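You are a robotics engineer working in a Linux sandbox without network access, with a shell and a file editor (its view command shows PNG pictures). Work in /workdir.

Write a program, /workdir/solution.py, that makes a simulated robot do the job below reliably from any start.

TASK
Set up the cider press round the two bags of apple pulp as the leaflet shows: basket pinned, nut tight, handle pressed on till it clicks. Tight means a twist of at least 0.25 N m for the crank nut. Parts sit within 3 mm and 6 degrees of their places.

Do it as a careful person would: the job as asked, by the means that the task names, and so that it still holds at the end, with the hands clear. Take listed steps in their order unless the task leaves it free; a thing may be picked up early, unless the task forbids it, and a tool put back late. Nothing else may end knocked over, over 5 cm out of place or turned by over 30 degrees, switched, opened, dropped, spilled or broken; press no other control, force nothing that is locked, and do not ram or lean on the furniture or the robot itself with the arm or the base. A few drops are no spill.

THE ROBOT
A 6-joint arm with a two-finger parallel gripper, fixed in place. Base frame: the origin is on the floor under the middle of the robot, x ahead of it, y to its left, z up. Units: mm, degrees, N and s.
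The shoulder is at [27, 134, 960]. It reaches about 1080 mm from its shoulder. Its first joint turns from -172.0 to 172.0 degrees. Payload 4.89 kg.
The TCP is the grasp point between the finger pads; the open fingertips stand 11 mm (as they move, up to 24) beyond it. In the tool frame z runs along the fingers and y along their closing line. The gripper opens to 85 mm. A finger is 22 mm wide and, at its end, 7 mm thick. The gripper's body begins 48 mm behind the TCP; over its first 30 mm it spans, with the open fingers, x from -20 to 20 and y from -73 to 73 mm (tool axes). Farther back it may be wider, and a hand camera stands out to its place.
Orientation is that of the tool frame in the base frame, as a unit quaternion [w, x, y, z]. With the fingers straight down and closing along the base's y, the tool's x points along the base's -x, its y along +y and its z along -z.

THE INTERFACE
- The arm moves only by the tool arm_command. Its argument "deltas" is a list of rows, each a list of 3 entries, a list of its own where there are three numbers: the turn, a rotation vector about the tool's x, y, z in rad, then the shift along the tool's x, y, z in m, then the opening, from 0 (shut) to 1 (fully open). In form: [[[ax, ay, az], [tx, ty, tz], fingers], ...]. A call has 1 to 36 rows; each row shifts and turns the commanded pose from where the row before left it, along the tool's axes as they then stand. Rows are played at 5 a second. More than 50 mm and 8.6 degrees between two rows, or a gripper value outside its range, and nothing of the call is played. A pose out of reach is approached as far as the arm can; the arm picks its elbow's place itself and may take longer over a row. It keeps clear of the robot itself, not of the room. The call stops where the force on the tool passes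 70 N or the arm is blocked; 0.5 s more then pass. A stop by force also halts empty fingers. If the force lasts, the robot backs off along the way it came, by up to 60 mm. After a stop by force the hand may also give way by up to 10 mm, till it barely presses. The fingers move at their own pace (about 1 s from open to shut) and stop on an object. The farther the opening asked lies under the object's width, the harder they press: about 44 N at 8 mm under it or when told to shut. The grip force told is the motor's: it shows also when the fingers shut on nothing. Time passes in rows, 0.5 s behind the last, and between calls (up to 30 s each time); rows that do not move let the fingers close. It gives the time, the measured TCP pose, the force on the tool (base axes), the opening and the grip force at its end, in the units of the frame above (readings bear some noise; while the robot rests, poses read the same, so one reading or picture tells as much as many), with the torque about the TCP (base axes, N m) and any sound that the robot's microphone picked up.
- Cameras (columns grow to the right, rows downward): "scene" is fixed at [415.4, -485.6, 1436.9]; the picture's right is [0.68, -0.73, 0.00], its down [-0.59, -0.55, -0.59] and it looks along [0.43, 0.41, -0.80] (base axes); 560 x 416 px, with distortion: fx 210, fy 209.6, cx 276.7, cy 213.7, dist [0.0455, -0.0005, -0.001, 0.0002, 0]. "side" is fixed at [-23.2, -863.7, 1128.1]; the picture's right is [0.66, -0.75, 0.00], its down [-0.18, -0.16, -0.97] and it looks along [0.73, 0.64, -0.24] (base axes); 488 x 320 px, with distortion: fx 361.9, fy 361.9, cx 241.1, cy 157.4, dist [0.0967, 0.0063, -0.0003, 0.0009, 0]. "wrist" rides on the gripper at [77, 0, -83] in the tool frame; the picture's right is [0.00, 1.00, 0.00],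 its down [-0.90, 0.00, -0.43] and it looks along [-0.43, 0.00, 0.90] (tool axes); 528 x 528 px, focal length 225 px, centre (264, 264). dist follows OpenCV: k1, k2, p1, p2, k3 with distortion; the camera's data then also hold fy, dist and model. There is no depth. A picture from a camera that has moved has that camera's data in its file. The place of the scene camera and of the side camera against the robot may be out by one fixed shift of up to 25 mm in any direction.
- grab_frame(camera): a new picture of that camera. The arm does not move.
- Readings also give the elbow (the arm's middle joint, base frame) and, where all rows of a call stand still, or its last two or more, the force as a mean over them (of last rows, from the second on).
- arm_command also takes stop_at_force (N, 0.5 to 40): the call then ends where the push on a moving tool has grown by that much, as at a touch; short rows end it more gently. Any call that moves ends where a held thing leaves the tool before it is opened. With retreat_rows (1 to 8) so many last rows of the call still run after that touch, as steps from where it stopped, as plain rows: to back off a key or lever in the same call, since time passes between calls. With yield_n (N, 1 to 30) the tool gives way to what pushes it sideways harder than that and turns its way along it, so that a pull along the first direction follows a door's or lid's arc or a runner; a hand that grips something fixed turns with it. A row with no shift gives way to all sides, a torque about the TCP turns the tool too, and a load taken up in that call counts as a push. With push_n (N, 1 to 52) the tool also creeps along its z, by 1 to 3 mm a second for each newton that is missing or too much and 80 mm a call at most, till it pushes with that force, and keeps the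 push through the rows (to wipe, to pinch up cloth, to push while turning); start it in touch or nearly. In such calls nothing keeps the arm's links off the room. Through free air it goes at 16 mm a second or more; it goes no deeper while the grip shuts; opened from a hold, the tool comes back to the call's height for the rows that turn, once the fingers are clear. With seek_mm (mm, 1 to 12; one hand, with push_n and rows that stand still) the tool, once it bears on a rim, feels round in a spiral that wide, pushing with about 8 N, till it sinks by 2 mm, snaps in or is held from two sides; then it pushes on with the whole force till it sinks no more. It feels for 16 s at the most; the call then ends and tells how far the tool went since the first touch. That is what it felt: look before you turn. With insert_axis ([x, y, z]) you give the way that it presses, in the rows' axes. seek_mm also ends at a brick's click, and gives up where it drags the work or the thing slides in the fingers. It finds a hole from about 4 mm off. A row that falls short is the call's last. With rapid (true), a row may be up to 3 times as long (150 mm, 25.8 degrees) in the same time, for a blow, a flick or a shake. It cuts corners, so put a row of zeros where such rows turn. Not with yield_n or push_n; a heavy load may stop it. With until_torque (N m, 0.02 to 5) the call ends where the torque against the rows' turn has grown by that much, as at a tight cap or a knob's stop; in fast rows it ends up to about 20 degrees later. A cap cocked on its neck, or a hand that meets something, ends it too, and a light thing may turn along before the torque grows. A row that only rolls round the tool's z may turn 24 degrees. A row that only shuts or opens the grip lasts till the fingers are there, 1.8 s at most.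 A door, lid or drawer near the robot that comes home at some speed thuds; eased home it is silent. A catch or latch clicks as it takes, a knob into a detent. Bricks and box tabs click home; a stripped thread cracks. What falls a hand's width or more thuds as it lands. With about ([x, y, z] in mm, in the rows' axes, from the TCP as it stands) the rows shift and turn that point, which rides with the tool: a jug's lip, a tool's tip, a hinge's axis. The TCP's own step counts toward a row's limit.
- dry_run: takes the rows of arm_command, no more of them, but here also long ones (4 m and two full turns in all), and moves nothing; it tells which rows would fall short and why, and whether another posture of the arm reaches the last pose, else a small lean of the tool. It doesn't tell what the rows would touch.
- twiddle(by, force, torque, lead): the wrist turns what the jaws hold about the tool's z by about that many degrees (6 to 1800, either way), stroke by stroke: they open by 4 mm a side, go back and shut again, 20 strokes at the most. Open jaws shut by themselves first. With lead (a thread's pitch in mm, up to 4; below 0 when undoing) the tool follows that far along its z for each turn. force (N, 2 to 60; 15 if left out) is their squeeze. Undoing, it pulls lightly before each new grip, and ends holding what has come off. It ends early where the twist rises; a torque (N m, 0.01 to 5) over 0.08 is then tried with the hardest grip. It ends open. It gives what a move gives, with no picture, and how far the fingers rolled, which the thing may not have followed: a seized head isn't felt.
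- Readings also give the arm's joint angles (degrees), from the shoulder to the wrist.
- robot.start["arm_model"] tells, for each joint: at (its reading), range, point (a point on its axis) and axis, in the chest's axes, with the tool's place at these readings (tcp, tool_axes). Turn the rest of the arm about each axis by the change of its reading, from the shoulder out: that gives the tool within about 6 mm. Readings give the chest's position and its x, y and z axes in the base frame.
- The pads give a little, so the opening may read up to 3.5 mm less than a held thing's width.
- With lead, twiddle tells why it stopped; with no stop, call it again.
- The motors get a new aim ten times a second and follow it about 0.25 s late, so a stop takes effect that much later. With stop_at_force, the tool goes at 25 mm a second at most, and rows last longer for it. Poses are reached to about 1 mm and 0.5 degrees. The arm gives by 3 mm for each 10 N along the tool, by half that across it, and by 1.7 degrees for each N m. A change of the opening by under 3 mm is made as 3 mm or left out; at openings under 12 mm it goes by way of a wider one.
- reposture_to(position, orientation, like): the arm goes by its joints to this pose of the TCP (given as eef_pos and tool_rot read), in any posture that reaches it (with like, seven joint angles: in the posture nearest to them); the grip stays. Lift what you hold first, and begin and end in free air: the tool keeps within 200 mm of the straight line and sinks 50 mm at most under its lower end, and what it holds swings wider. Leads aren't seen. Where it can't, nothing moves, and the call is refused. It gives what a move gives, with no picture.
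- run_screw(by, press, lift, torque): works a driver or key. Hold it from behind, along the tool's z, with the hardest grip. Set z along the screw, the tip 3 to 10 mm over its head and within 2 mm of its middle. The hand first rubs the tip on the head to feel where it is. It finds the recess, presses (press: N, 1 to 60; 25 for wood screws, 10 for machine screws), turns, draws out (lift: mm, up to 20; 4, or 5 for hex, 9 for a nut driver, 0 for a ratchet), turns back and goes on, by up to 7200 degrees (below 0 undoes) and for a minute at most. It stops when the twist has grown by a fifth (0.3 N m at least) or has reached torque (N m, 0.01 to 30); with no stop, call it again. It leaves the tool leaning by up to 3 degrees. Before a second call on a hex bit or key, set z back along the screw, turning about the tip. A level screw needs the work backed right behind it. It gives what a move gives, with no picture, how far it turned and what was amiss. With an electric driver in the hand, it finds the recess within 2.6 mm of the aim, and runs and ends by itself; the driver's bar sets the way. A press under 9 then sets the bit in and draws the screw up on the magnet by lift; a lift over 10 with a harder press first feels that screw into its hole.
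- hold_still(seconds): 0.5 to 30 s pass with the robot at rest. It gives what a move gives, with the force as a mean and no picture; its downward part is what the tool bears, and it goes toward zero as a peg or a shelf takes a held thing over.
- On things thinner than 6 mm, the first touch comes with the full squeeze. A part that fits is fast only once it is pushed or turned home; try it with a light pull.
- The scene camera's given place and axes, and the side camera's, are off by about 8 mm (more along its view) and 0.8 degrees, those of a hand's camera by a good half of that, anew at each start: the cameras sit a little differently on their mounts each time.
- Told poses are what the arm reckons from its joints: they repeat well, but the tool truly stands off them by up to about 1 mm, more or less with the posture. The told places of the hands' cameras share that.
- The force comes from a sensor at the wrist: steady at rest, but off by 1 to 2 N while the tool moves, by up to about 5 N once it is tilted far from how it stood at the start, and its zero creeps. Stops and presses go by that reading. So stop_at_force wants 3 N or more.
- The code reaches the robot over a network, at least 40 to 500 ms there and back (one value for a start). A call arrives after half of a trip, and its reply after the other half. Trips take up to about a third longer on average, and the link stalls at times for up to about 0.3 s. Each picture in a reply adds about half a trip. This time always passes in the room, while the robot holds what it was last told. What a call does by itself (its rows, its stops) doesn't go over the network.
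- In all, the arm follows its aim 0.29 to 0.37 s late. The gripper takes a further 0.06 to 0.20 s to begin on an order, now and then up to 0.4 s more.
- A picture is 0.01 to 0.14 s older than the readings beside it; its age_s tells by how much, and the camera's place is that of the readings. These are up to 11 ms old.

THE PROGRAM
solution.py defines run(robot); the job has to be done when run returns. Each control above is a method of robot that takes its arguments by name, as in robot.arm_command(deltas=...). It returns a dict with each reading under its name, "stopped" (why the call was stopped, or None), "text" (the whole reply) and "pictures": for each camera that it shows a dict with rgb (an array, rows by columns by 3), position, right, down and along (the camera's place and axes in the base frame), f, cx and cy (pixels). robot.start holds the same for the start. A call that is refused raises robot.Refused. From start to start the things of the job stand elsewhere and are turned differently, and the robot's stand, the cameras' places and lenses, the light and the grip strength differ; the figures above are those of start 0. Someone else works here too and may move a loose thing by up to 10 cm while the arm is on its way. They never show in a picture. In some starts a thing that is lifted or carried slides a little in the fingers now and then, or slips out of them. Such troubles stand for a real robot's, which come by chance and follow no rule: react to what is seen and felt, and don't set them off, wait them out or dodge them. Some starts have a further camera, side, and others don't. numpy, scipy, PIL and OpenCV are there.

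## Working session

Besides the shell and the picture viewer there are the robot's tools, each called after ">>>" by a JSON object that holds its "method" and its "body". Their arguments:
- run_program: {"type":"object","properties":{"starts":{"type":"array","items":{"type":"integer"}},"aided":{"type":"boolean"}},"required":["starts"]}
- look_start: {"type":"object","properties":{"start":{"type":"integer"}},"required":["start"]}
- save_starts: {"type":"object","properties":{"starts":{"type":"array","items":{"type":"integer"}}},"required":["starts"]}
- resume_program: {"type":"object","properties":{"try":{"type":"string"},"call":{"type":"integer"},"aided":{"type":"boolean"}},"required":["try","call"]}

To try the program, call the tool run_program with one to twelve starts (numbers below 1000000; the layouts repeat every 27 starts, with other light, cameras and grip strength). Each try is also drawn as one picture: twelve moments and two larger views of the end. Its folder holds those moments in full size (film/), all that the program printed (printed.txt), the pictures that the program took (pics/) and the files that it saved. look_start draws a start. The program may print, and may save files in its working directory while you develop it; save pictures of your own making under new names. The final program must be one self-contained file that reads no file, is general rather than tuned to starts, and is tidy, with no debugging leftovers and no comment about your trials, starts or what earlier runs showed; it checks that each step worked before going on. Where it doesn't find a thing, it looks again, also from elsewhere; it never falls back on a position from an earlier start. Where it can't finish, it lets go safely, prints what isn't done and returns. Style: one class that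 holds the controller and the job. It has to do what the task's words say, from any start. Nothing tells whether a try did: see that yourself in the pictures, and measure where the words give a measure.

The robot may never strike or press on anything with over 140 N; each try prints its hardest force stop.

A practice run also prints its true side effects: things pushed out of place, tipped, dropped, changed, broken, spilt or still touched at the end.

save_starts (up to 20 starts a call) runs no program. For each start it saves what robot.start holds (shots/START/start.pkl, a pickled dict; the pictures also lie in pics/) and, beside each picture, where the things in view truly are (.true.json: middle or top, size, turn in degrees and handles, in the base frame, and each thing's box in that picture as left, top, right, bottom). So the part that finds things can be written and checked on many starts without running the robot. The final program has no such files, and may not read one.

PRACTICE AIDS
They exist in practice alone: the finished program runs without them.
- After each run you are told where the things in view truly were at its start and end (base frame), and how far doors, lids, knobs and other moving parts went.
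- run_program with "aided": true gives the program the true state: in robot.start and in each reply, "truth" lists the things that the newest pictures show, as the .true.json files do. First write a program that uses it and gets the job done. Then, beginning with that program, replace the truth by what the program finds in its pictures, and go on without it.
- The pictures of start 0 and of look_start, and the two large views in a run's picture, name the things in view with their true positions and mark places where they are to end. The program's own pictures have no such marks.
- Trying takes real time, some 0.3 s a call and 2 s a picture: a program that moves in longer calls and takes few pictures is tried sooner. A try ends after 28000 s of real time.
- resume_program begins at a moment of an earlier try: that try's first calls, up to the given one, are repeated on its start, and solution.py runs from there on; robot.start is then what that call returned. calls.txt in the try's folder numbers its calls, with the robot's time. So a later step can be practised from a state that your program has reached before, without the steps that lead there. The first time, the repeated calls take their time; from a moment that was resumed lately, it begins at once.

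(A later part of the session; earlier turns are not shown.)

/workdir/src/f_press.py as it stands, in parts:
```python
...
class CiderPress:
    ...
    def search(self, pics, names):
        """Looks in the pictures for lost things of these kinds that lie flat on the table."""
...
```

>>> {"method": "run_program", "body": {"starts": [87,89,91,93,94,78,80], "aided": true}}

```text
start 87: the program ran to its end; ended at 867 s after 464 calls; force stops 0; side effects: none; picture: runs/020_start87/film.png
truly, at the start (base frame, mm): press pan middle [451.0, -592.0, 820.0], turned -135.0 degrees; drain grid middle [415.0, -814.0, 746.0], turned -137.0 degrees; apple pulp bag middle [524.0, -441.0, 761.0], turned -62.0 degrees; apple pulp bag middle [168.0, -791.0, 761.0], turned 23.0 degrees; black basket half middle [695.0, -502.0, 770.0], turned -147.0 degrees; red basket half middle [413.0, -358.0, 770.0], turned 33.0 degrees; basket pin middle [580.0, -323.0, 743.0], turned 92.0 degrees; basket pin middle [543.0, -163.0, 743.0], turned -96.0 degrees; pressing board middle [201.0, -607.0, 750.0], turned -165.0 degrees; pressing board middle [331.0, -715.0, 750.0], turned 32.0 degrees; press block middle [70.0, -735.0, 747.0], turned -74.0 degrees; press block middle [215.0, -907.0, 747.0], turned -114.0 degrees; thrust plate middle [743.0, -313.0, 745.0], turned -143.0 degrees; crank nut middle [296.0, -840.0, 750.0], turned 131.0 degrees; crank handle middle [281.0, -427.0, 746.0], turned -109.0 degrees
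truly, at the end (base frame, mm): press pan middle [451.0, -592.0, 820.0], turned -135.0 degrees; drain grid middle [460.0, -602.0, 782.0], turned -61.0 degrees; apple pulp bag middle [481.0, -622.0, 805.0], turned -133.0 degrees; apple pulp bag middle [439.0, -579.0, 805.0], turned 46.0 degrees; black basket half middle [482.0, -622.0, 806.0], turned -134.0 degrees; red basket half middle [437.0, -579.0, 806.0], turned 45.0 degrees; basket pin middle [516.0, -542.0, 823.0], turned -46.0 degrees; basket pin middle [402.0, -659.0, 823.0], turned 133.0 degrees; pressing board middle [480.0, -621.0, 846.0], turned -135.0 degrees; pressing board middle [438.0, -580.0, 846.0], turned 45.0 degrees; press block middle [479.0, -580.0, 857.0], turned 45.0 degrees; press block middle [440.0, -621.0, 857.0], turned -135.0 degrees; thrust plate middle [459.0, -600.0, 879.0], turned -172.0 degrees; crank nut middle [454.0, -605.0, 904.0], turned -146.0 degrees; crank handle middle [421.0, -627.0, 927.0], turned -113.0 degrees
table 734.6 []
The press is set up: basket pinned, nut tight, handle clicked on.
real 1078 cpu 72 calls 465 pics 123

start 89: the program ran to its end; ended at 792 s after 438 calls; force stops 0; side effects: none; picture: runs/020_start89/film.png
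truly, at the start (base frame, mm): press pan middle [784.0, -202.0, 820.0], turned -90.0 degrees; drain grid middle [783.0, -397.0, 746.0], turned -111.0 degrees; apple pulp bag middle [775.0, 23.0, 761.0], turned -87.0 degrees; apple pulp bag middle [627.0, -561.0, 761.0], turned 60.0 degrees; black basket half middle [893.0, 7.0, 770.0], turned -88.0 degrees; red basket half middle [622.0, 30.0, 770.0], turned 134.0 degrees; basket pin middle [606.0, 240.0, 743.0], turned 79.0 degrees; basket pin middle [815.0, 131.0, 743.0], turned -175.0 degrees; pressing board middle [579.0, -152.0, 750.0], turned 51.0 degrees; pressing board middle [896.0, -545.0, 750.0], turned 26.0 degrees; press block middle [970.0, -265.0, 747.0], turned -28.0 degrees; press block middle [768.0, -573.0, 747.0], turned -76.0 degrees; thrust plate middle [890.0, 163.0, 745.0], turned -176.0 degrees; crank nut middle [613.0, -310.0, 750.0], turned 77.0 degrees; crank handle middle [655.0, -429.0, 746.0], turned -101.0 degrees
truly, at the end (base frame, mm): press pan middle [784.0, -202.0, 820.0], turned -90.0 degrees; drain grid middle [797.0, -203.0, 782.0], turned -81.0 degrees; apple pulp bag middle [827.0, -202.0, 805.0], turned -93.0 degrees; apple pulp bag middle [768.0, -201.0, 805.0], turned 90.0 degrees; black basket half middle [828.0, -202.0, 806.0], turned -90.0 degrees; red basket half middle [766.0, -202.0, 806.0], turned 90.0 degrees; basket pin middle [796.0, -120.0, 823.0], turned 4.0 degrees; basket pin middle [797.0, -284.0, 823.0], turned 165.0 degrees; pressing board middle [828.0, -202.0, 846.0], turned -90.0 degrees; pressing board middle [766.0, -202.0, 846.0], turned 90.0 degrees; press block middle [796.0, -173.0, 857.0], turned -89.0 degrees; press block middle [796.0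, -230.0, 857.0], turned -90.0 degrees; thrust plate middle [797.0, -201.0, 879.0], turned 155.0 degrees; crank nut middle [792.0, -206.0, 904.0], turned -141.0 degrees; crank handle middle [761.0, -231.0, 927.0], turned -109.0 degrees
table 734.8 []
The press is set up: basket pinned, nut tight, handle clicked on.
real 1038 cpu 78 calls 439 pics 112

start 91: the program ran to its end; ended at 958 s after 492 calls; force stops 0; side effects: none; picture: runs/020_start91/film.png
truly, at the start (base frame, mm): press pan middle [415.0, -556.0, 820.0], turned -135.0 degrees; drain grid middle [349.0, -743.0, 746.0], turned -131.0 degrees; apple pulp bag middle [562.0, -415.0, 761.0], turned -129.0 degrees; apple pulp bag middle [52.0, -778.0, 761.0], turned -178.0 degrees; black basket half middle [678.0, -503.0, 770.0], turned 41.0 degrees; red basket half middle [421.0, -335.0, 770.0], turned 137.0 degrees; basket pin middle [629.0, -341.0, 743.0], turned 153.0 degrees; basket pin middle [588.0, -306.0, 743.0], turned 122.0 degrees; pressing board middle [160.0, -555.0, 750.0], turned -19.0 degrees; pressing board middle [260.0, -656.0, 750.0], turned 50.0 degrees; press block middle [80.0, -659.0, 747.0], turned -154.0 degrees; press block middle [402.0, -955.0, 747.0], turned -55.0 degrees; thrust plate middle [771.0, -265.0, 745.0], turned -82.0 degrees; crank nut middle [151.0, -905.0, 750.0], turned -38.0 degrees; crank handle middle [304.0, -848.0, 746.0], turned 163.0 degrees
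truly, at the end (base frame, mm): press pan middle [415.0, -556.0, 820.0], turned -135.0 degrees; drain grid middle [425.0, -565.0, 782.0], turned -87.0 degrees; apple pulp bag middle [446.0, -586.0, 805.0], turned -133.0 degrees; apple pulp bag middle [404.0, -545.0, 805.0], turned 46.0 degrees; black basket half middle [446.0, -588.0, 806.0], turned -135.0 degrees; red basket half middle [402.0, -545.0, 806.0], turned 45.0 degrees; basket pin middle [481.0, -508.0, 823.0], turned -40.0 degrees; basket pin middle [366.0, -625.0, 823.0], turned 125.0 degrees; pressing board middle [403.0, -544.0, 846.0], turned 45.0 degrees; pressing board middle [445.0, -586.0, 846.0], turned -135.0 degrees; press block middle [443.0, -545.0, 857.0], turned -135.0 degrees; press block middle [404.0, -585.0, 857.0], turned 45.0 degrees; thrust plate middle [424.0, -566.0, 879.0], turned -126.0 degrees; crank nut middle [431.0, -563.0, 904.0], turned 20.0 degrees; crank handle middle [469.0, -550.0, 927.0], turned 117.0 degrees
table 734.2 []
The press is set up: basket pinned, nut tight, handle clicked on.
real 1188 cpu 104 calls 493 pics 128

start 93: the program ran to its end; ended at 1024 s after 470 calls; force stops 0; side effects: none; picture: runs/020_start93/film.png
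truly, at the start (base frame, mm): press pan middle [789.0, 157.0, 820.0], turned -89.0 degrees; drain grid middle [905.0, -49.0, 746.0], turned -88.0 degrees; apple pulp bag middle [812.0, 298.0, 761.0], turned -178.0 degrees; apple pulp bag middle [887.0, -287.0, 761.0], turned -114.0 degrees; black basket half middle [924.0, 444.0, 770.0], turned 88.0 degrees; red basket half middle [664.0, 367.0, 770.0], turned 96.0 degrees; basket pin middle [636.0, 545.0, 743.0], turned -95.0 degrees; pressing board middle [593.0, 49.0, 750.0], turned 163.0 degrees; pressing board middle [791.0, -61.0, 750.0], turned 98.0 degrees; press block middle [612.0, 161.0, 747.0], turned -63.0 degrees; press block middle [716.0, -197.0, 747.0], turned 104.0 degrees; thrust plate middle [780.0, 495.0, 745.0], turned -90.0 degrees; crank nut middle [1010.0, -140.0, 750.0], turned 89.0 degrees; crank handle middle [603.0, -212.0, 746.0], turned -99.0 degrees
truly, at the end (base frame, mm): press pan middle [789.0, 157.0, 820.0], turned -89.0 degrees; drain grid middle [803.0, 157.0, 782.0], turned -41.0 degrees; apple pulp bag middle [772.0, 156.0, 805.0], turned 91.0 degrees; apple pulp bag middle [833.0, 158.0, 805.0], turned -87.0 degrees; black basket half middle [833.0, 159.0, 806.0], turned -89.0 degrees; red basket half middle [772.0, 157.0, 806.0], turned 91.0 degrees; basket pin middle [801.0, 240.0, 823.0], turned -8.0 degrees; basket pin middle [804.0, 76.0, 823.0], turned 173.0 degrees; pressing board middle [832.0, 157.0, 846.0], turned -89.0 degrees; pressing board middle [772.0, 157.0, 846.0], turned 91.0 degrees; press block middle [802.0, 185.0, 857.0], turned -90.0 degrees; press block middle [803.0, 130.0, 857.0], turned 91.0 degrees; thrust plate middle [802.0, 157.0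, 879.0], turned -116.0 degrees; crank nut middle [801.0, 164.0, 904.0], turned 102.0 degrees; crank handle middle [793.0, 203.0, 927.0], turned -61.0 degrees
table 734.5 []
The press is set up: basket pinned, nut tight, handle clicked on.
real 1213 cpu 96 calls 471 pics 120

start 94: the program ran to its end; ended at 945 s after 454 calls; force stops 0; side effects: none; picture: runs/020_start94/film.png
truly, at the start (base frame, mm): press pan middle [648.0, 494.0, 820.0], turned -44.0 degrees; drain grid middle [821.0, 406.0, 746.0], turned -51.0 degrees; apple pulp bag middle [311.0, 525.0, 761.0], turned -50.0 degrees; apple pulp bag middle [848.0, 141.0, 761.0], turned 92.0 degrees; black basket half middle [523.0, 696.0, 770.0], turned 89.0 degrees; red basket half middle [402.0, 582.0, 770.0], turned 144.0 degrees; basket pin middle [401.0, 429.0, 743.0], turned 177.0 degrees; basket pin middle [588.0, 803.0, 743.0], turned 27.0 degrees; pressing board middle [519.0, 353.0, 750.0], turned -63.0 degrees; pressing board middle [750.0, 294.0, 750.0], turned 139.0 degrees; press block middle [608.0, 257.0, 747.0], turned -20.0 degrees; press block middle [973.0, 399.0, 747.0], turned 36.0 degrees; thrust plate middle [385.0, 842.0, 745.0], turned 133.0 degrees; crank nut middle [928.0, 316.0, 750.0], turned 26.0 degrees; crank handle middle [659.0, 205.0, 746.0], turned 68.0 degrees
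truly, at the end (base frame, mm): press pan middle [648.0, 494.0, 820.0], turned -44.0 degrees; drain grid middle [658.0, 503.0, 782.0], turned -19.0 degrees; apple pulp bag middle [637.0, 481.0, 805.0], turned 136.0 degrees; apple pulp bag middle [680.0, 525.0, 805.0], turned -42.0 degrees; black basket half middle [679.0, 526.0, 806.0], turned -44.0 degrees; red basket half middle [636.0, 481.0, 806.0], turned 136.0 degrees; basket pin middle [598.0, 560.0, 823.0], turned 47.0 degrees; basket pin middle [716.0, 446.0, 823.0], turned -150.0 degrees; pressing board middle [678.0, 524.0, 846.0], turned -44.0 degrees; pressing board middle [636.0, 481.0, 846.0], turned 136.0 degrees; press block middle [636.0, 522.0, 857.0], turned -44.0 degrees; press block middle [677.0, 483.0, 857.0], turned 136.0 degrees; thrust plate middle [657.0, 504.0, 879.0], turned 92.0 degrees; crank nut middle [654.0, 509.0, 904.0], turned 119.0 degrees; crank handle middle [635.0, 544.0, 927.0], turned -50.0 degrees
table 734.9 []
The press is set up: basket pinned, nut tight, handle clicked on.
real 1164 cpu 86 calls 455 pics 117

start 78: the program ran to its end; ended at 882 s after 451 calls; force stops 0; side effects: none; picture: runs/020_start78/film.png
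truly, at the start (base frame, mm): press pan middle [434.0, -576.0, 820.0], turned -128.0 degrees; drain grid middle [338.0, -737.0, 746.0], turned -135.0 degrees; apple pulp bag middle [517.0, -412.0, 761.0], turned 123.0 degrees; apple pulp bag middle [17.0, -729.0, 761.0], turned 141.0 degrees; black basket half middle [696.0, -468.0, 770.0], turned -131.0 degrees; red basket half middle [378.0, -310.0, 770.0], turned 77.0 degrees; basket pin middle [590.0, -323.0, 743.0], turned 157.0 degrees; basket pin middle [587.0, -106.0, 743.0], turned 134.0 degrees; pressing board middle [151.0, -601.0, 750.0], turned -128.0 degrees; pressing board middle [200.0, -827.0, 750.0], turned -40.0 degrees; press block middle [79.0, -577.0, 747.0], turned -52.0 degrees; press block middle [43.0, -872.0, 747.0], turned -29.0 degrees; thrust plate middle [694.0, -270.0, 745.0], turned -44.0 degrees; crank nut middle [378.0, -892.0, 750.0], turned -67.0 degrees; crank handle middle [242.0, -472.0, 746.0], turned -136.0 degrees
truly, at the end (base frame, mm): press pan middle [433.0, -576.0, 820.0], turned -128.0 degrees; drain grid middle [443.0, -583.0, 782.0], turned -83.0 degrees; apple pulp bag middle [468.0, -602.0, 805.0], turned -125.0 degrees; apple pulp bag middle [420.0, -566.0, 805.0], turned 52.0 degrees; black basket half middle [469.0, -602.0, 806.0], turned -127.0 degrees; red basket half middle [420.0, -564.0, 806.0], turned 52.0 degrees; basket pin middle [494.0, -518.0, 823.0], turned -30.0 degrees; basket pin middle [395.0, -648.0, 823.0], turned 128.0 degrees; pressing board middle [467.0, -601.0, 846.0], turned -127.0 degrees; pressing board middle [419.0, -565.0, 846.0], turned 52.0 degrees; press block middle [426.0, -605.0, 857.0], turned 52.0 degrees; press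 block middle [460.0, -561.0, 857.0], turned 52.0 degrees; thrust plate middle [443.0, -583.0, 879.0], turned -82.0 degrees; crank nut middle [450.0, -585.0, 904.0], turned -14.0 degrees; crank handle middle [489.0, -595.0, 927.0], turned -137.0 degrees
table 734.8 []
The press is set up: basket pinned, nut tight, handle clicked on.
real 1110 cpu 86 calls 452 pics 114

start 80: the program ran to its end; ended at 771 s after 433 calls; force stops 0; side effects: none; picture: runs/020_start80/film.png
truly, at the start (base frame, mm): press pan middle [787.0, -50.0, 820.0], turned -90.0 degrees; drain grid middle [849.0, -232.0, 746.0], turned -4.0 degrees; apple pulp bag middle [867.0, 114.0, 761.0], turned 170.0 degrees; apple pulp bag middle [812.0, -507.0, 761.0], turned -4.0 degrees; black basket half middle [825.0, 341.0, 770.0], turned 44.0 degrees; red basket half middle [613.0, 43.0, 770.0], turned -85.0 degrees; basket pin middle [723.0, 204.0, 743.0], turned 44.0 degrees; basket pin middle [622.0, 383.0, 743.0], turned -133.0 degrees; pressing board middle [630.0, -226.0, 750.0], turned -70.0 degrees; pressing board middle [728.0, -245.0, 750.0], turned 93.0 degrees; press block middle [993.0, -308.0, 747.0], turned -52.0 degrees; press block middle [653.0, -360.0, 747.0], turned 39.0 degrees; thrust plate middle [625.0, 218.0, 745.0], turned 169.0 degrees; crank nut middle [707.0, -494.0, 750.0], turned -79.0 degrees; crank handle middle [576.0, -448.0, 746.0], turned -114.0 degrees
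truly, at the end (base frame, mm): press pan middle [787.0, -50.0, 820.0], turned -90.0 degrees; drain grid middle [800.0, -50.0, 782.0], turned 27.0 degrees; apple pulp bag middle [828.0, -50.0, 805.0], turned -89.0 degrees; apple pulp bag middle [770.0, -51.0, 805.0], turned 89.0 degrees; black basket half middle [831.0, -50.0, 806.0], turned -90.0 degrees; red basket half middle [769.0, -50.0, 806.0], turned 90.0 degrees; basket pin middle [799.0, 32.0, 823.0], turned 1.0 degrees; basket pin middle [800.0, -132.0, 823.0], turned 172.0 degrees; pressing board middle [829.0, -50.0, 846.0], turned -90.0 degrees; pressing board middle [770.0, -51.0, 846.0], turned 90.0 degrees; press block middle [798.0, -79.0, 857.0], turned -90.0 degrees; press block middle [799.0, -23.0, 857.0], turned 91.0 degrees; thrust plate middle [801.0, -50.0, 879.0], turned 141.0 degrees; crank nut middle [805.0, -45.0, 904.0], turned 47.0 degrees; crank handle middle [832.0, -16.0, 927.0], turned -86.0 degrees
table 734.6 []
The press is set up: basket pinned, nut tight, handle clicked on.
real 1001 cpu 68 calls 434 pics 109
```

```bash
cd /workdir; export OMP_NUM_THREADS=1; python3 dev/rep.py 020 2>&1 | cut -c1-220 | head -90; python3 dev/t_bias.py 020 2>&1 | cut -c1-220 | tail -30
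```

```text
020_start78 n=12 nut 169.0 hdl 192.0 snap=1 takes=15 retry=1 | pin0[-2.1  1.3  0.5]0/0 |  | slides  | The press is set up: basket pinned, nut tight, handle clicked on.
020_start80 n=12 nut 169.0 hdl 192.0 snap=1 takes=14 retry=0 | block0[ 1.  -2.1  0. ]0/0 |  | slides  | The press is set up: basket pinned, nut tight, handle clicked on.
020_start87 n=12 nut 169.0 hdl 192.0 snap=1 takes=16 retry=0 | pin1[ 0.9 -2.5  0.5]0/0 | 272:SLIPPED block 274:relocate ['block'] 419:relocate ['handle'] | slides  | The press is set up: basket pinned, nut tight, handle 
020_start89 n=12 nut 169.0 hdl 192.0 snap=1 takes=15 retry=0 |  |  | slides  | The press is set up: basket pinned, nut tight, handle clicked on.
020_start91 n=12 nut 169.0 hdl 192.0 snap=1 takes=17 retry=-2 |  | 162:SLIPPED pin 164:relocate ['pin'] | slides 352 | The press is set up: basket pinned, nut tight, handle clicked on.
020_start93 n=12 nut 169.0 hdl 192.0 snap=1 takes=17 retry=0 |  | 56:relocate ['bag'] | slides 335 | The press is set up: basket pinned, nut tight, handle clicked on.
020_start94 n=12 nut 169.0 hdl 192.0 snap=1 takes=16 retry=1 | bag0[1.5 1.7 0.3]2/0 | 76:relocate ['bag'] | slides  | The press is set up: basket pinned, nut tight, handle clicked on.
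drain grid         n=7 true mean [0.2 0.1] sd [0.7 0.5] max 1.1 | believed mean [0.3 0.2] sd [0.4 0.5] | diff sd [0.4 0.3]
back bag           n=7 true mean [-0.1  0.8] sd [0.7 1.1] max 2.7 | believed mean [0.2 0.3] sd [0.4 0.4] | diff sd [0.6 1.2]
front bag          n=7 true mean [ 0.2 -0.5] sd [0.8 0.7] max 1.7 | believed mean [0.2 0.3] sd [0.6 0.5] | diff sd [0.4 0.8]
black basket half  n=7 true mean [-0.4  0.2] sd [0.8 0.5] max 1.8 | believed mean [-0.3  0.1] sd [0.6 0.5] | diff sd [0.6 0.4]
red basket half    n=7 true mean [ 0.1 -0.1] sd [0.8 0.7] max 1.6 | believed mean [-0.1 -0.1] sd [0.5 0.4] | diff sd [0.5 0.4]
left pin           n=7 true mean [ 0.2 -0.8] sd [0.8 0.8] max 2.6 | believed mean [ 0.2 -0. ] sd [0.7 0.5] | diff sd [0.6 0.5]
right pin          n=7 true mean [-0.3  0.3] sd [0.9 0.6] max 2.4 | believed mean [-0.3  0.6] sd [1.1 0.8] | diff sd [0.8 0.9]
back board         n=7 true mean [ 0.  -0.7] sd [0.6 0.8] max 2.1 | believed mean [-0.1 -0.5] sd [0.4 0.5] | diff sd [0.5 0.5]
front board        n=7 true mean [ 0.3 -0.5] sd [0.4 0.4] max 1.1 | believed mean [ 0.1 -0.3] sd [0.3 0.3] | diff sd [0.4 0.2]
left block         n=7 true mean [-0. -1.] sd [0.6 0.6] max 1.8 | believed mean [ 0.4 -0.7] sd [0.4 0.6] | diff sd [0.4 0.3]
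right block        n=7 true mean [ 0.1 -0.7] sd [0.6 0.7] max 2.3 | believed mean [-0.3 -0.6] sd [0.3 0.7] | diff sd [0.4 0.3]
thrust plate       n=7 true mean [-0.2 -0.2] sd [0.5 0.8] max 1.8 | believed mean [-0.2 -0. ] sd [0.5 0.7] | diff sd [0.4 0.4]
```

View /workdir/runs/020_start93/film.png

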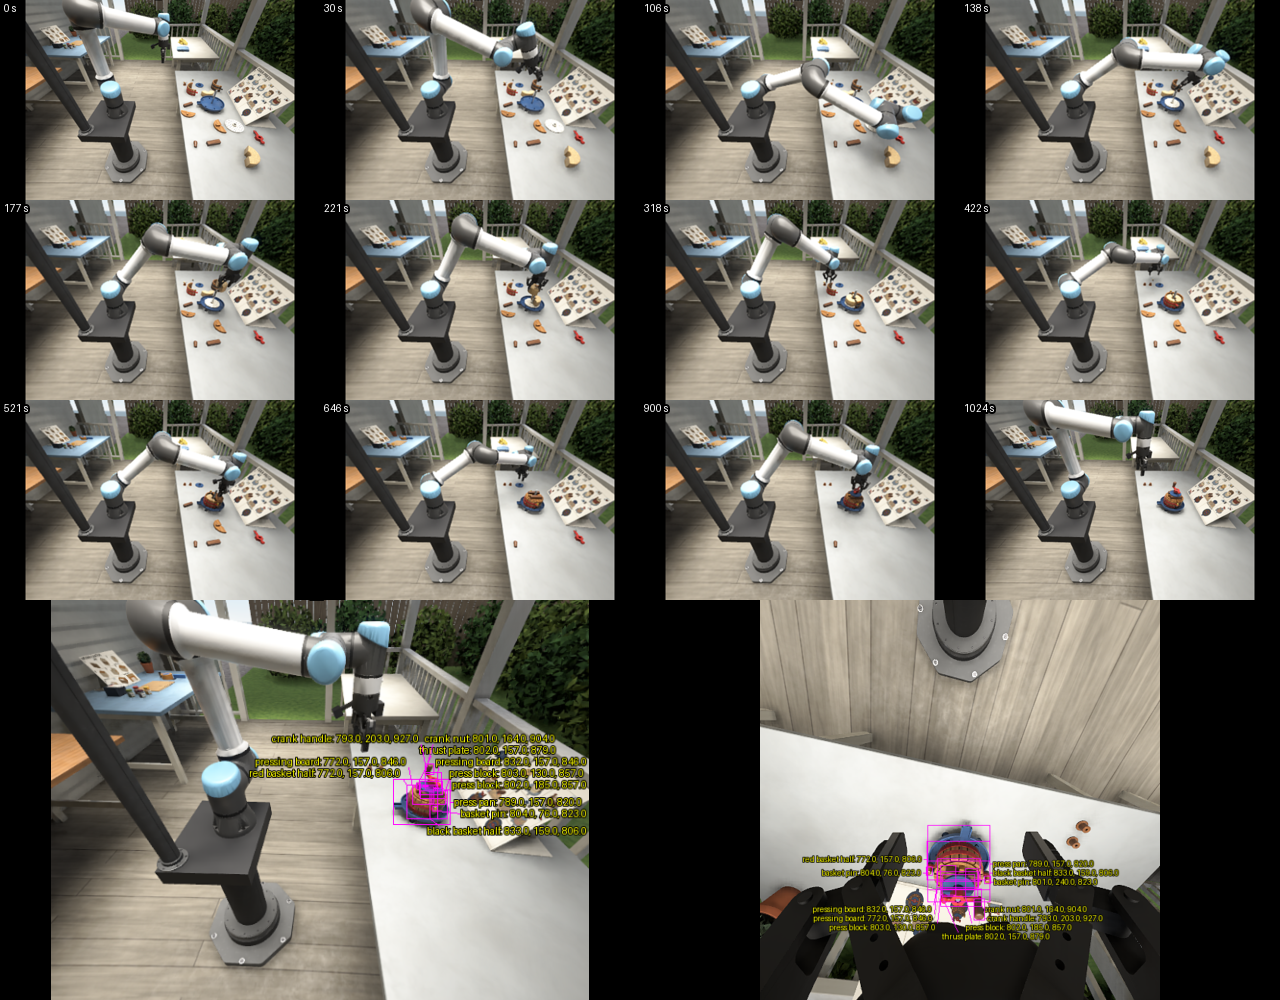

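```bash
cd /workdir; cat dev/t_bias.py; cat dev/lg.sh; for r in 94 87 80 78; do echo == $r; grep -E "misfit|audited|centre|mate|pressed" runs/020_start$r/log.txt | cut -c1-150; done
```

```text
# true final errors against believed ones, by part
import sys; args=sys.argv[1:]; sys.argv=['x','lib']
exec(open('/workdir/dev/t_inhand.py').read())
steps=leaflet_steps()[:-2]; E={s.label:[] for s in steps}
for d in sorted(sum((glob.glob('runs/'+a+'*') for a in args),[])):
    r=pickle.load(open(d+'/rec.pkl','rb')); last={}
    if 'is set up' not in open(d+'/printed.txt').read(): continue
    for n,k,o in r['log']:
        T=o.get('truth') or []; pan=[t for t in T if t['name']=='press pan']
        if not pan: continue
        P=turn('z',pan[0]['yaw']); P[:3,3]=np.r_[pan[0]['centre'][:2],735]-apply(P,(0,-13.1,0))
        for t in T:
            for s in steps:
                if NAMES.get(t['name'])==s.kind:
                    m=SH[s.kind].middle; e=apply(inv(P),t['centre'])-apply(s.place,m)
                    if np.linalg.norm(e)<15: last[s.label]=e
    pan=r['things'][0][1]
    for s in steps:
        m=SH[s.kind].middle; b=min((apply(inv(pan)@p,m)-apply(s.place,m) for n,p in r['things'] if n==s.kind and p is not None),key=np.linalg.norm)
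        if s.label in last: E[s.label].append(np.r_[last[s.label][:2],b[:2]])
for k,v in E.items():
    v=np.array(v); print('%-18s n=%d true mean %s sd %s max %.1f | believed mean %s sd %s | diff sd %s'%(k,len(v),v[:,:2].mean(0).round(1),v[:,:2].std(0).round(1),np.linalg.norm(v[:,:2],axis=1).max(),v[:,2:].mean(0).round(1),v[:,2:].std(0).round(1),(v[:,:2]-v[:,2:]).std(0).round(1)))
#!/bin/bash
# usage: lg.sh RUN from to [a]   log lines of those calls; a = with arm calls
awk -v a=$2 -v b=$3 '$1>=a && $1<=b' /workdir/runs/$1/log.txt | grep -v "refit\|snap [0-9]" | { if [ -z "$4" ]; then grep -v "    arm "; else cat; fi; } | sed -E 's/^ *([0-9]+) +[0-9.]+ +/\1 /; s/  +/ /g; s/\[ /[/g; s/ \]/]/g' | awk '/ pic [0-9]+$/{p=" #"$3; next} {print $0 p; p=""}' | cut -c1-150
== 94
 50 124.1 misfit drain grid 0.69 0.54 220 [0.8 0.7 0.3] 0.20939337009071424
 68 160.2 centre 0.47 110 [-1.6  0.5] [-1.6  0.7] 0.1 0.4
 69 162.0 centred 1 [-0.1 -0.1 -0.2] -0.1
 74 169.5 misfit back bag 0.68 0.66 158 [1.  0.1 0.1] 0.2791086861870724
101 219.6 centre 0.54 119 [-1.2 -0.5] [-1.  -0.4] -0.3 -0.3
103 222.7 centred 2 [ 0.1 -0.2  0.4] 0.2
108 229.8 misfit front bag 0.71 0.65 159 [-0.6  8.4  0.1] 0.06280278311438857
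115 246.8 misfit front bag 0.57 0.55 164 [-0.1 -0.2  0.4] 0.25773429159059924
133 278.6 centre 0.66 392 [0.5 0.5] [0.6 0.4] -0.1 0.1
133 278.6 centred 0 [0.6 0.4 0. ] 0.1
138 286.4 misfit black basket half 0.62 0.54 580 [ 0.6  0.3 -0.1] 0.17520100109888623
155 316.8 centre 0.63 439 [-0.1 -0.4] [ 0.  -0.4] 0.0 -0.0
155 316.8 centred 0 [ 0.  -0.4  0. ] -0.0
160 324.3 misfit red basket half 0.62 0.58 631 [-0.4 -0.2 -0.2] 0.14036216275263608
171 353.8 mate 0.57 379 [0.4 0.1] 0.1
171 353.8 mate 0.62 393 [ 0.1 -0.8] 0.1
178 365.3 misfit left pin 0.65 0.54 66 [0.4 0.2 0.5] 0.09960353855302859
189 394.8 mate 0.61 304 [-0.2 -0. ] 0.6
189 394.8 mate 0.66 345 [-0.6  0.3] 0.2
196 406.5 misfit right pin 0.55 0.30 64 [-0.2  0.2  1. ] 0.058171447984649245
198 413.7 pressed [0.3 0.  0.1]
217 446.0 centre 0.63 160 [-0.1 -0. ] [-0.2  0.1] -0.2 -0.2
217 446.0 centred 0 [-0.2  0.1  0. ] -0.2
222 453.3 misfit back board 0.54 0.51 223 [-0.2  0.1 -0.3] 0.2030338716577944
241 484.5 centre 0.69 110 [-0.7 -0.2] [-0.5 -0.2] -0.0 0.1
241 484.5 centred 0 [-0.5 -0.2  0. ] 0.1
246 491.9 misfit front board 0.73 0.73 225 [-0.4 -0.   0. ] 0.2589032054104686
263 529.5 centre 0.63 85 [-0.2  0.6] [-0.1  0.6] 0.0 0.1
263 529.5 centred 0 [-0.1  0.6  0. ] 0.1
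268 536.9 misfit left block 0.56 0.56 84 [-0.2 -0.3 -0.1] 0.16409316606950597
303 605.3 centre 0.46 61 [ 0.8 -0.7] [ 0.7 -0.6] -0.1 0.2
305 608.4 centred 2 [-0.2  0.3 -0.1] 0.1
310 615.3 misfit right block 0.50 0.50 84 [ 0.3 -0.5 -0.1] 0.5052714412927912
328 649.6 misfit thrust plate 0.66 0.54 253 [-0.7  1.  -0.1] 0.02148057489577376
428 891.5 mate 0.64 109 [ 0.  -0.1] 0.3
436 905.0 misfit crank handle 0.64 0.50 59 [ 0.1  0.2 -1.1] 0.18138017616947436
439 915.2 pressed [0.  0.1 0.5]
451 936.1 audited black basket half 0.58 0.58 [-0.2  0.6  0. ] 0.3
451 936.1 audited red basket half 0.59 0.84 [-0.2 -0.1 -0. ] 0.5
451 936.1 audited left pin 0.57 0.32 [0.5 0.8 0.5] 0.1
451 936.1 audited right pin 0.51 0.38 [ 0.  -0.2 -0. ] 0.0
451 936.1 audited back board 0.71 0.59 [-0.1 -0.3 -0.4] 0.2
451 936.1 audited front board 0.67 0.85 [-0.4  0.3 -0.1] 0.3
451 936.1 audited left block 0.64 1.74 [ 0.2 -1.1 -0.1] 0.2
451 936.1 audited right block 0.60 1.81 [-0.  -0.5 -0.1] 0.1
451 936.1 audited thrust plate 0.65 0.77 [-0.9  0.5 -0.1] 0.1
== 87
 54 126.4 misfit drain grid 0.74 0.59 235 [0.3 0.9 0.2] 0.49950656373229135
 72 156.3 centre 0.46 111 [-0.1  0.2] [-0.1  0.2] -0.1 0.0
 72 156.3 centred 0 [-0.1  0.2  0. ] 0.0
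 77 163.1 misfit back bag 0.73 0.72 160 [0.4 0.2 0.1] 0.044220953280056846
 94 191.8 centre 0.46 134 [ 0.5 -0.1] [ 0.5 -0.2] -0.3 -0.7
 95 193.3 centred 1 [ 0.1 -0.4 -0.2] 0.0
100 199.8 misfit front bag 0.71 0.69 174 [-0.6  8.8  0. ] 0.3115139773302873
107 215.3 misfit front bag 0.54 0.52 164 [ 0.6 -0.   0.3] 0.740229546202869
124 242.0 centre 0.61 325 [-0.1 -0.8] [ 0.2 -0.5] -0.1 0.0
124 242.0 centred 0 [ 0.2 -0.5  0. ] 0.0
129 248.7 misfit black basket half 0.63 0.57 480 [ 0.1 -0.7 -0.2] 0.21472855268923735
147 276.8 centre 0.65 469 [-0.6  0.1] [-0.8 -0.2] -0.2 -0.3
148 278.3 centred 1 [ 0.2 -0.1 -0.4] 0.2
153 286.2 misfit red basket half 0.62 0.58 652 [-0.2  0.3 -0.1] 0.14374108151022824
164 315.2 mate 0.58 457 [-0.3 -0.8] 0.0
164 315.2 mate 0.60 504 [-1.3 -0.4] 0.2
171 326.1 misfit left pin 0.69 0.62 75 [ 0.7 -0.3  0.9] 0.020360199759448527
183 353.4 mate 0.48 320 [0.4 1. ] 0.0
183 353.4 mate 0.48 382 [1.  0.8] 0.3
190 363.7 misfit right pin 0.35 0.10 64 [0.4 0.4 0.3] 0.048712222296188545
192 370.1 pressed [-0.  -0.2  0.5]
212 400.9 centre 0.54 166 [-0.2 -0.1] [-0.3 -0.2] 0.2 0.2
212 400.9 centred 0 [-0.3 -0.2  0. ] 0.2
217 408.1 misfit back board 0.52 0.49 211 [-0.4 -0.4 -0.2] 0.2601825241868312
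234 433.5 centre 0.75 112 [-0.3  0.1] [-0.3  0. ] 0.1 0.2
234 433.5 centred 0 [-0.3  0.   0. ] 0.2
239 440.0 misfit front board 0.75 0.75 227 [-0.6  0.   0.1] 0.346580313133785
256 468.7 centre 0.44 86 [ 0.1 -0.2] [ 0.  -0.5] -0.2 -0.7
256 468.7 centred 0 [ 0.  -0.5  0. ] -0.7
261 475.7 misfit left block 0.55 0.54 111 [-0.2 -0.3 -0.1] 0.3321513813795685
288 519.0 audited black basket half 0.59 0.62 [-0.3 -0.6  0.2] 0.4
288 519.0 audited red basket half 0.60 0.93 [-0.2  0.6  0.4] 0.4
288 519.0 audited left pin 0.52 0.41 [ 1.6 -0.   0.9] 0.0
288 519.0 audited right pin 0.44 0.44 [-0.3  0.2  0. ] 0.0
288 519.0 audited back board 0.63 1.27 [-0.2 -0.8  0.1] 0.3
288 519.0 audited front board 0.66 1.51 [-0.6  0.4  0.2] 0.3
288 519.0 audited left block 0.62 3.36 [ 0.  -0.9  0.1] 0.3
305 545.1 centre 0.53 61 [ 0.1 -0.3] [ 0.  -0.3] -0.0 0.2
305 545.1 centred 0 [ 0.  -0.3  0. ] 0.2
310 551.6 misfit right block 0.62 0.62 84 [ 0.1  0.4 -0. ] 0.30457792280392937
328 582.6 misfit thrust plate 0.68 0.55 254 [-0.2  0.2 -0.3] 0.13619619647969097
435 815.8 mate 0.68 181 [-0.4 -0.2] 0.3
439 820.5 mate 0.65 200 [ 0.1 -0.2] 0.0
446 830.3 misfit crank handle 0.61 0.51 66 [-1.1 -0.3  5.1] 0.34155152633074115
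449 839.7 pressed [0.3 0.1 0.5]
461 858.9 audited black basket half 0.60 0.57 [-0.3 -0.6  0.3] 0.4
461 858.9 audited red basket half 0.61 0.89 [-0.1  0.6  0.4] 0.4
461 858.9 audited left pin 0.55 0.33 [ 1.3 -0.   0.8] 0.0
461 858.9 audited right pin 0.48 0.35 [-0.4  0.6  0.1] 0.0
461 858.9 audited back board 0.70 0.56 [-0.2 -1.   0.1] 0.3
461 858.9 audited front board 0.70 0.85 [-0.4  0.5  0.1] 0.3
461 858.9 audited left block 0.66 1.76 [ 0.3 -1.1  0.1] 0.3
461 858.9 audited right block 0.62 1.71 [-0.6  0.3  0.1] 0.2
461 858.9 audited thrust plate 0.62 0.75 [-0.3 -0.7 -0.1] 0.2
== 80
 54 117.2 misfit drain grid 0.71 0.51 231 [ 0.3 -0.2  0.3] 0.4477538750283702
 72 145.4 centre 0.56 117 [-0.3 -0.3] [-0.5 -0.3] -0.3 -0.7
 73 146.6 centred 1 [-0.7 -0.1 -0.2] -0.2
 78 152.9 misfit back bag 0.71 0.65 160 [-0.3  0.2  0.1] 0.41320396023002104
 96 182.0 centre 0.53 140 [-1.1 -0.3] [-0.9 -0.4] 0.3 0.3
 97 183.2 centred 1 [ 0.3 -0.   0.5] -0.1
102 189.4 misfit front bag 0.66 0.56 183 [-1.2 12.3  0.1] 0.45717637219985363
109 204.6 misfit front bag 0.48 0.46 164 [-1.1 -0.2  0.4] 0.6903978120840009
127 232.0 centre 0.61 392 [0.3 0.3] [0.3 0.2] -0.1 -0.1
127 232.0 centred 0 [0.3 0.2 0. ] -0.1
132 238.3 misfit black basket half 0.65 0.56 583 [0.4 0.2 0.2] 0.18974171575656215
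150 271.6 centre 0.61 391 [-0.9  0.2] [-0.7 -0.2] -0.1 -0.1
150 271.6 centred 0 [-0.7 -0.2  0. ] -0.1
155 278.0 misfit red basket half 0.58 0.54 577 [-0.9  0.3  0.3] 0.13341667506488053
166 300.1 mate 0.57 468 [ 0.4 -0. ] 0.0
166 300.1 mate 0.58 485 [-0.5 -0. ] 0.2
173 310.8 misfit left pin 0.54 0.47 74 [-0.2  0.3  1.2] 0.14983279651446751
186 336.7 mate 0.60 340 [-0.   0.1] 0.4
186 336.7 mate 0.56 343 [ 0.3 -0.1] 0.2
193 346.5 misfit right pin 0.52 0.31 64 [-0.2  0.1 -0.1] 0.2087334083371297
195 352.9 pressed [ 0.2 -0.2  0.7]
214 381.0 centre 0.69 160 [0.5 0.4] [0.8 0.6] -0.1 -0.1
215 382.2 centred 1 [-0.3 -0.1 -0.1] 0.0
220 388.3 misfit back board 0.64 0.60 219 [-0.1  0.1 -0.2] 0.23962517763975147
237 411.5 centre 0.71 108 [-0.7 -0.7] [-0.7 -0.7] -0.0 -0.0
238 412.7 centred 1 [-0.2 -0.3 -0.4] -0.1
243 418.6 misfit front board 0.75 0.75 223 [-0.5 -0.3  0.1] 0.39816122150989486
261 443.9 centre 0.50 87 [-1.2  0.8] [-1.2  0.9] 0.1 -0.4
263 446.2 centred 2 [-0.5  0.3  0.9] 0.1
268 452.9 misfit left block 0.61 0.60 111 [ 0.7 -0.  -0.1] 0.3147780321012874
282 472.9 centre 0.65 58 [-0.4  0.8] [-0.4 -0. ] 0.3 0.1
282 472.9 centred 0 [-0.4 -0.   0. ] 0.1
287 479.0 misfit right block 0.69 0.67 111 [ 0.3 -0.1  0.1] 0.4264069042621041
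307 508.7 misfit thrust plate 0.63 0.53 256 [0.3 1.7 0. ] 0.2986869693326258
408 726.5 mate 0.38 53 [ 0.4 -0.3] 0.4
415 736.7 misfit crank handle 0.62 0.51 67 [-0.3 -0.   1.2] 0.26079351568335574
418 745.6 pressed [ 0.2 -0.3  1.6]
430 763.4 audited black basket half 0.59 0.55 [-0.7  0.4  0.2] 0.5
430 763.4 audited red basket half 0.58 0.89 [-0.1  0.2  0.4] 0.6
430 763.4 audited left pin 0.55 0.38 [0.  0.4 1. ] 0.1
430 763.4 audited right pin 0.44 0.38 [ 0.7 -0.  -0. ] 0.0
430 763.4 audited back board 0.68 0.59 [-0.6 -0.4 -0.2] 0.3
430 763.4 audited front board 0.69 0.87 [-0.3  0.2  0.1] 0.4
430 763.4 audited left block 0.63 1.73 [ 0.5 -0.6 -0.1] 0.9
430 763.4 audited right block 0.63 1.68 [-0.1 -2.   0.1] 0.4
430 763.4 audited thrust plate 0.64 0.78 [-0.4  0.8  0. ] 0.3
== 78
 52 124.6 misfit drain grid 0.64 0.46 245 [ 0.1 -0.7  0.3] 0.500745417116298
 70 155.0 centre 0.53 118 [-0.2  0.7] [-0.4  0.9] -0.0 -0.4
 71 156.5 centred 1 [ 0.5  0.3 -0.2] 0.3
 76 163.2 misfit back bag 0.70 0.66 159 [-0.2  0.2  0. ] 0.3114769864146467
 95 196.6 centre 0.51 117 [-0.5 -1. ] [-0.5 -0.9] -0.1 -0.2
 96 198.1 centred 1 [-0.4  0.4 -0.1] -0.2
101 204.8 misfit front bag 0.59 0.53 175 [-0.4  9.2  0.1] 0.35318426255036306
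108 220.6 misfit front bag 0.56 0.53 164 [-0.4 -1.4  0.3] 0.45535991144379295
127 250.2 centre 0.53 340 [0.  0.2] [0.2 0.4] -0.3 -0.1
127 250.2 centred 0 [0.2 0.4 0. ] -0.1
132 257.2 misfit black basket half 0.58 0.53 523 [ 0.1  0.4 -0.1] 0.17302092376104383
149 284.4 centre 0.57 394 [0.6 0.2] [ 0.4 -0.1] -0.1 -0.3
149 284.4 centred 0 [ 0.4 -0.1  0. ] -0.3
154 291.4 misfit red basket half 0.55 0.47 589 [ 0.5 -0.1 -0. ] 0.3105133456301985
165 326.0 mate 0.51 465 [-0.1 -0.6] 0.4
165 326.0 mate 0.53 488 [-0.8 -0.4] 0.2
172 337.1 misfit left pin 0.68 0.60 74 [-0.1  0.4  1. ] 0.03559232476240298
183 365.6 mate 0.55 313 [-0.3  0.5] 0.3
183 365.6 mate 0.55 358 [0.6 0.6] 0.2
190 376.7 misfit right pin 0.57 0.23 64 [-0.2  0.5  0.2] 0.05734650154120481
192 383.6 pressed [-0.1  0.   0.6]
212 415.9 centre 0.51 165 [-0.5 -0.4] [-0.6 -0.4] 0.2 0.2
212 415.9 centred 0 [-0.6 -0.4  0. ] 0.2
218 424.3 misfit back board 0.65 0.62 214 [-0.7 -0.5 -0.2] 0.2174512511236344
236 453.9 centre 0.65 106 [-0.5  0. ] [-0.4 -0. ] -0.1 -0.1
236 453.9 centred 0 [-0.4 -0.   0. ] -0.1
241 461.6 misfit front board 0.72 0.72 221 [-0.4  0.   0.1] 0.4987901430629822
258 490.5 centre 0.65 69 [ 0.3 -0.2] [ 0.3 -0. ] -0.2 0.0
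258 490.5 centred 0 [ 0.3 -0.   0. ] 0.0
263 498.1 misfit left block 0.52 0.50 111 [ 0.3 -0.1 -0.1] 0.22042407033855227
280 525.3 centre 0.47 87 [ 0.8 -0.1] [ 1.1 -0.4] -0.1 0.1
281 526.8 centred 1 [ 0.2 -0.7 -0. ] 0.1
286 533.5 misfit right block 0.50 0.49 111 [ 0.1 -0.2 -0. ] 0.40577967842039153
308 570.5 misfit thrust plate 0.62 0.47 254 [ 0.2  0.2 -0.2] 0.17496340038236743
426 833.9 mate 0.29 37 [-0.1 -0.2] 0.2
433 844.6 misfit crank handle 0.50 0.44 65 [-0.3  0.2 -0.1] 0.08663016865942767
436 853.8 pressed [0.3 0.8 0.7]
448 873.1 audited black basket half 0.53 0.60 [-0.5  0.1  0.2] 0.1
448 873.1 audited red basket half 0.51 0.89 [0.6 0.4 0.1] 0.1
448 873.1 audited left pin 0.44 0.42 [0.5 0.6 0.9] 0.0
448 873.1 audited right pin 0.50 0.38 [-0.5  0.6  0.7] 0.7
448 873.1 audited back board 0.65 0.61 [-0.4 -1.3 -0.2] 0.1
448 873.1 audited front board 0.67 0.83 [-0.4  0.8  0. ] 0.5
448 873.1 audited left block 0.49 1.73 [ 0.6 -1.2  0. ] 0.5
448 873.1 audited right block 0.55 1.64 [-0.5 -0.6  0.1] 0.4
448 873.1 audited thrust plate 0.59 0.77 [-0.  -0.9 -0.1] 0.1
```

```bash
cd /workdir; export OMP_NUM_THREADS=1; ls runs | tr '\n' ' '; python3 dev/t_bias.py 018 019 020 2>&1 | cut -c1-220 | tail -13; python3 - <<'EOF'
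import glob,re,numpy as np
np.set_printoptions(precision=2,suppress=True)
D={}
for f in sorted(glob.glob('/workdir/runs/01[89]*/log.txt')+glob.glob('/workdir/runs/020*/log.txt')):
    a={};b={}
    for l in open(f):
        m=re.search(r'(misfit|audited) ([a-z ]+?) \d.*\[(.*)\]',l)
        if m: (a if m[1]=='misfit' else b)[m[2]]=np.array(m[3].split(),float)
    for k in b:
        if k in a: D.setdefault(k,[]).append(np.r_[a[k][:2],b[k][:2]])
for k,v in D.items():
    v=np.array(v); print('%-18s n=%d placed %s sd %s final %s sd %s max %.1f change sd %s'%(k,len(v),v[:,:2].mean(0),v[:,:2].std(0),v[:,2:].mean(0),v[:,2:].std(0),np.linalg.norm(v[:,2:],axis=1).max(),(v[:,2:]-v[:,:2]).std(0)))
EOF
```

```text
002_start1 004_start20 005_start20 006_start9 007_start9 008_start27 008_start28 008_start29 008_start30 008_start31 008_start32 008_start33 008_start34 008_start35 009_start36 009_start37 009_start38 010_start36 010_start39 010_start40 010_start41 011_start41 012_start41 013_start41 014_start41 015_start41 016_start42 016_start43 016_start44 016_start45 016_start46 016_start47 016_start48 016_start49 016_start50 016_start55 016_start57 016_start61 017_start46 018_start42 018_start43 018_start46 018_start47 018_start48 018_start50 018_start54 018_start56 018_start57 018_start58 018_start59 018_start61 019_start52 019_start62 019_start63 019_start65 019_start71 019_start72 020_start78 020_start80 020_start87 020_start89 020_start91 020_start93 020_start94 drain grid         n=24 true mean [ 0.1 -0.3] sd [0.6 0.7] max 1.8 | believed mean [0.2 0. ] sd [0.4 0.6] | diff sd [0.5 0.4]
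back bag           n=24 true mean [-0.3  0.2] sd [1.  1.2] max 3.0 | believed mean [-0.1  0.2] sd [0.9 0.7] | diff sd [0.5 1.1]
front bag          n=24 true mean [-0.2 -0.9] sd [0.7 0.9] max 3.0 | believed mean [-0.2 -0.1] sd [0.6 1. ] | diff sd [0.5 0.7]
black basket half  n=24 true mean [-0.4 -0.3] sd [0.8 0.8] max 2.0 | believed mean [-0.2 -0.1] sd [0.6 0.5] | diff sd [0.5 0.4]
red basket half    n=24 true mean [ 0.  -0.3] sd [0.6 0.6] max 1.6 | believed mean [0. 0.] sd [0.5 0.3] | diff sd [0.4 0.4]
left pin           n=24 true mean [ 0.1 -0.9] sd [0.8 0.8] max 3.2 | believed mean [-0.  0.] sd [0.7 0.5] | diff sd [0.5 0.5]
right pin          n=24 true mean [-0.2 -0. ] sd [0.8 1.1] max 2.4 | believed mean [0.  0.5] sd [0.8 1. ] | diff sd [0.6 0.8]
back board         n=24 true mean [-0.1 -0.7] sd [0.5 0.7] max 2.1 | believed mean [ 0.  -0.5] sd [0.4 0.5] | diff sd [0.5 0.4]
front board        n=24 true mean [ 0. -1.] sd [0.6 0.7] max 2.3 | believed mean [ 0.  -0.3] sd [0.5 0.4] | diff sd [0.4 0.5]
left block         n=24 true mean [-0.1 -1.3] sd [0.5 0.7] max 2.7 | believed mean [ 0.3 -0.7] sd [0.4 0.7] | diff sd [0.5 0.4]
right block        n=24 true mean [ 0.1 -0.8] sd [0.6 0.9] max 2.4 | believed mean [-0.2 -0.5] sd [0.5 0.7] | diff sd [0.4 0.5]
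thrust plate       n=24 true mean [-0.1 -0.5] sd [0.5 0.8] max 1.8 | believed mean [-0.1 -0.2] sd [0.5 0.5] | diff sd [0.3 0.4]
back bag           n=9 placed [-0.07  0.  ] sd [0.81 0.76] final [-0.2   0.48] sd [0.94 0.85] max 2.3 change sd [0.42 0.83]
front bag          n=9 placed [ 0.23 -0.06] sd [0.4 0.7] final [0.44 1.16] sd [0.61 0.6 ] max 2.2 change sd [0.35 0.24]
black basket half  n=24 placed [-0.02 -0.03] sd [0.47 0.5 ] final [-0.24 -0.13] sd [0.64 0.54] max 1.4 change sd [0.71 0.35]
red basket half    n=24 placed [-0.05 -0.16] sd [0.46 0.4 ] final [-0.   -0.01] sd [0.52 0.33] max 1.1 change sd [0.6  0.37]
left pin           n=24 placed [0.11 0.33] sd [0.48 0.54] final [0.09 0.32] sd [0.41 0.26] max 1.3 change sd [0.51 0.58]
right pin          n=24 placed [0.01 0.28] sd [0.59 0.6 ] final [0.14 0.3 ] sd [0.53 0.41] max 1.7 change sd [0.64 0.56]
back board         n=24 placed [-0.05 -0.02] sd [0.44 0.3 ] final [-0.   -0.47] sd [0.4  0.51] max 1.5 change sd [0.24 0.31]
front board        n=24 placed [-0.05  0.  ] sd [0.41 0.3 ] final [-0.04  0.33] sd [0.49 0.4 ] max 1.2 change sd [0.2  0.24]
left block         n=24 placed [-0.16 -0.18] sd [0.37 0.41] final [ 0.32 -0.73] sd [0.4  0.66] max 1.9 change sd [0.32 0.43]
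right block        n=24 placed [0.08 0.05] sd [0.44 0.38] final [-0.24 -0.45] sd [0.5 0.7] max 2.0 change sd [0.27 0.57]
thrust plate       n=24 placed [0.03 0.53] sd [0.53 0.55] final [-0.11 -0.19] sd [0.45 0.53] max 1.4 change sd [0.23 0.26]
drain grid         n=4 placed [0.38 0.45] sd [0.38 0.4 ] final [ 0.17 -0.12] sd [0.35 0.72] max 1.0 change sd [0.66 0.45]
```

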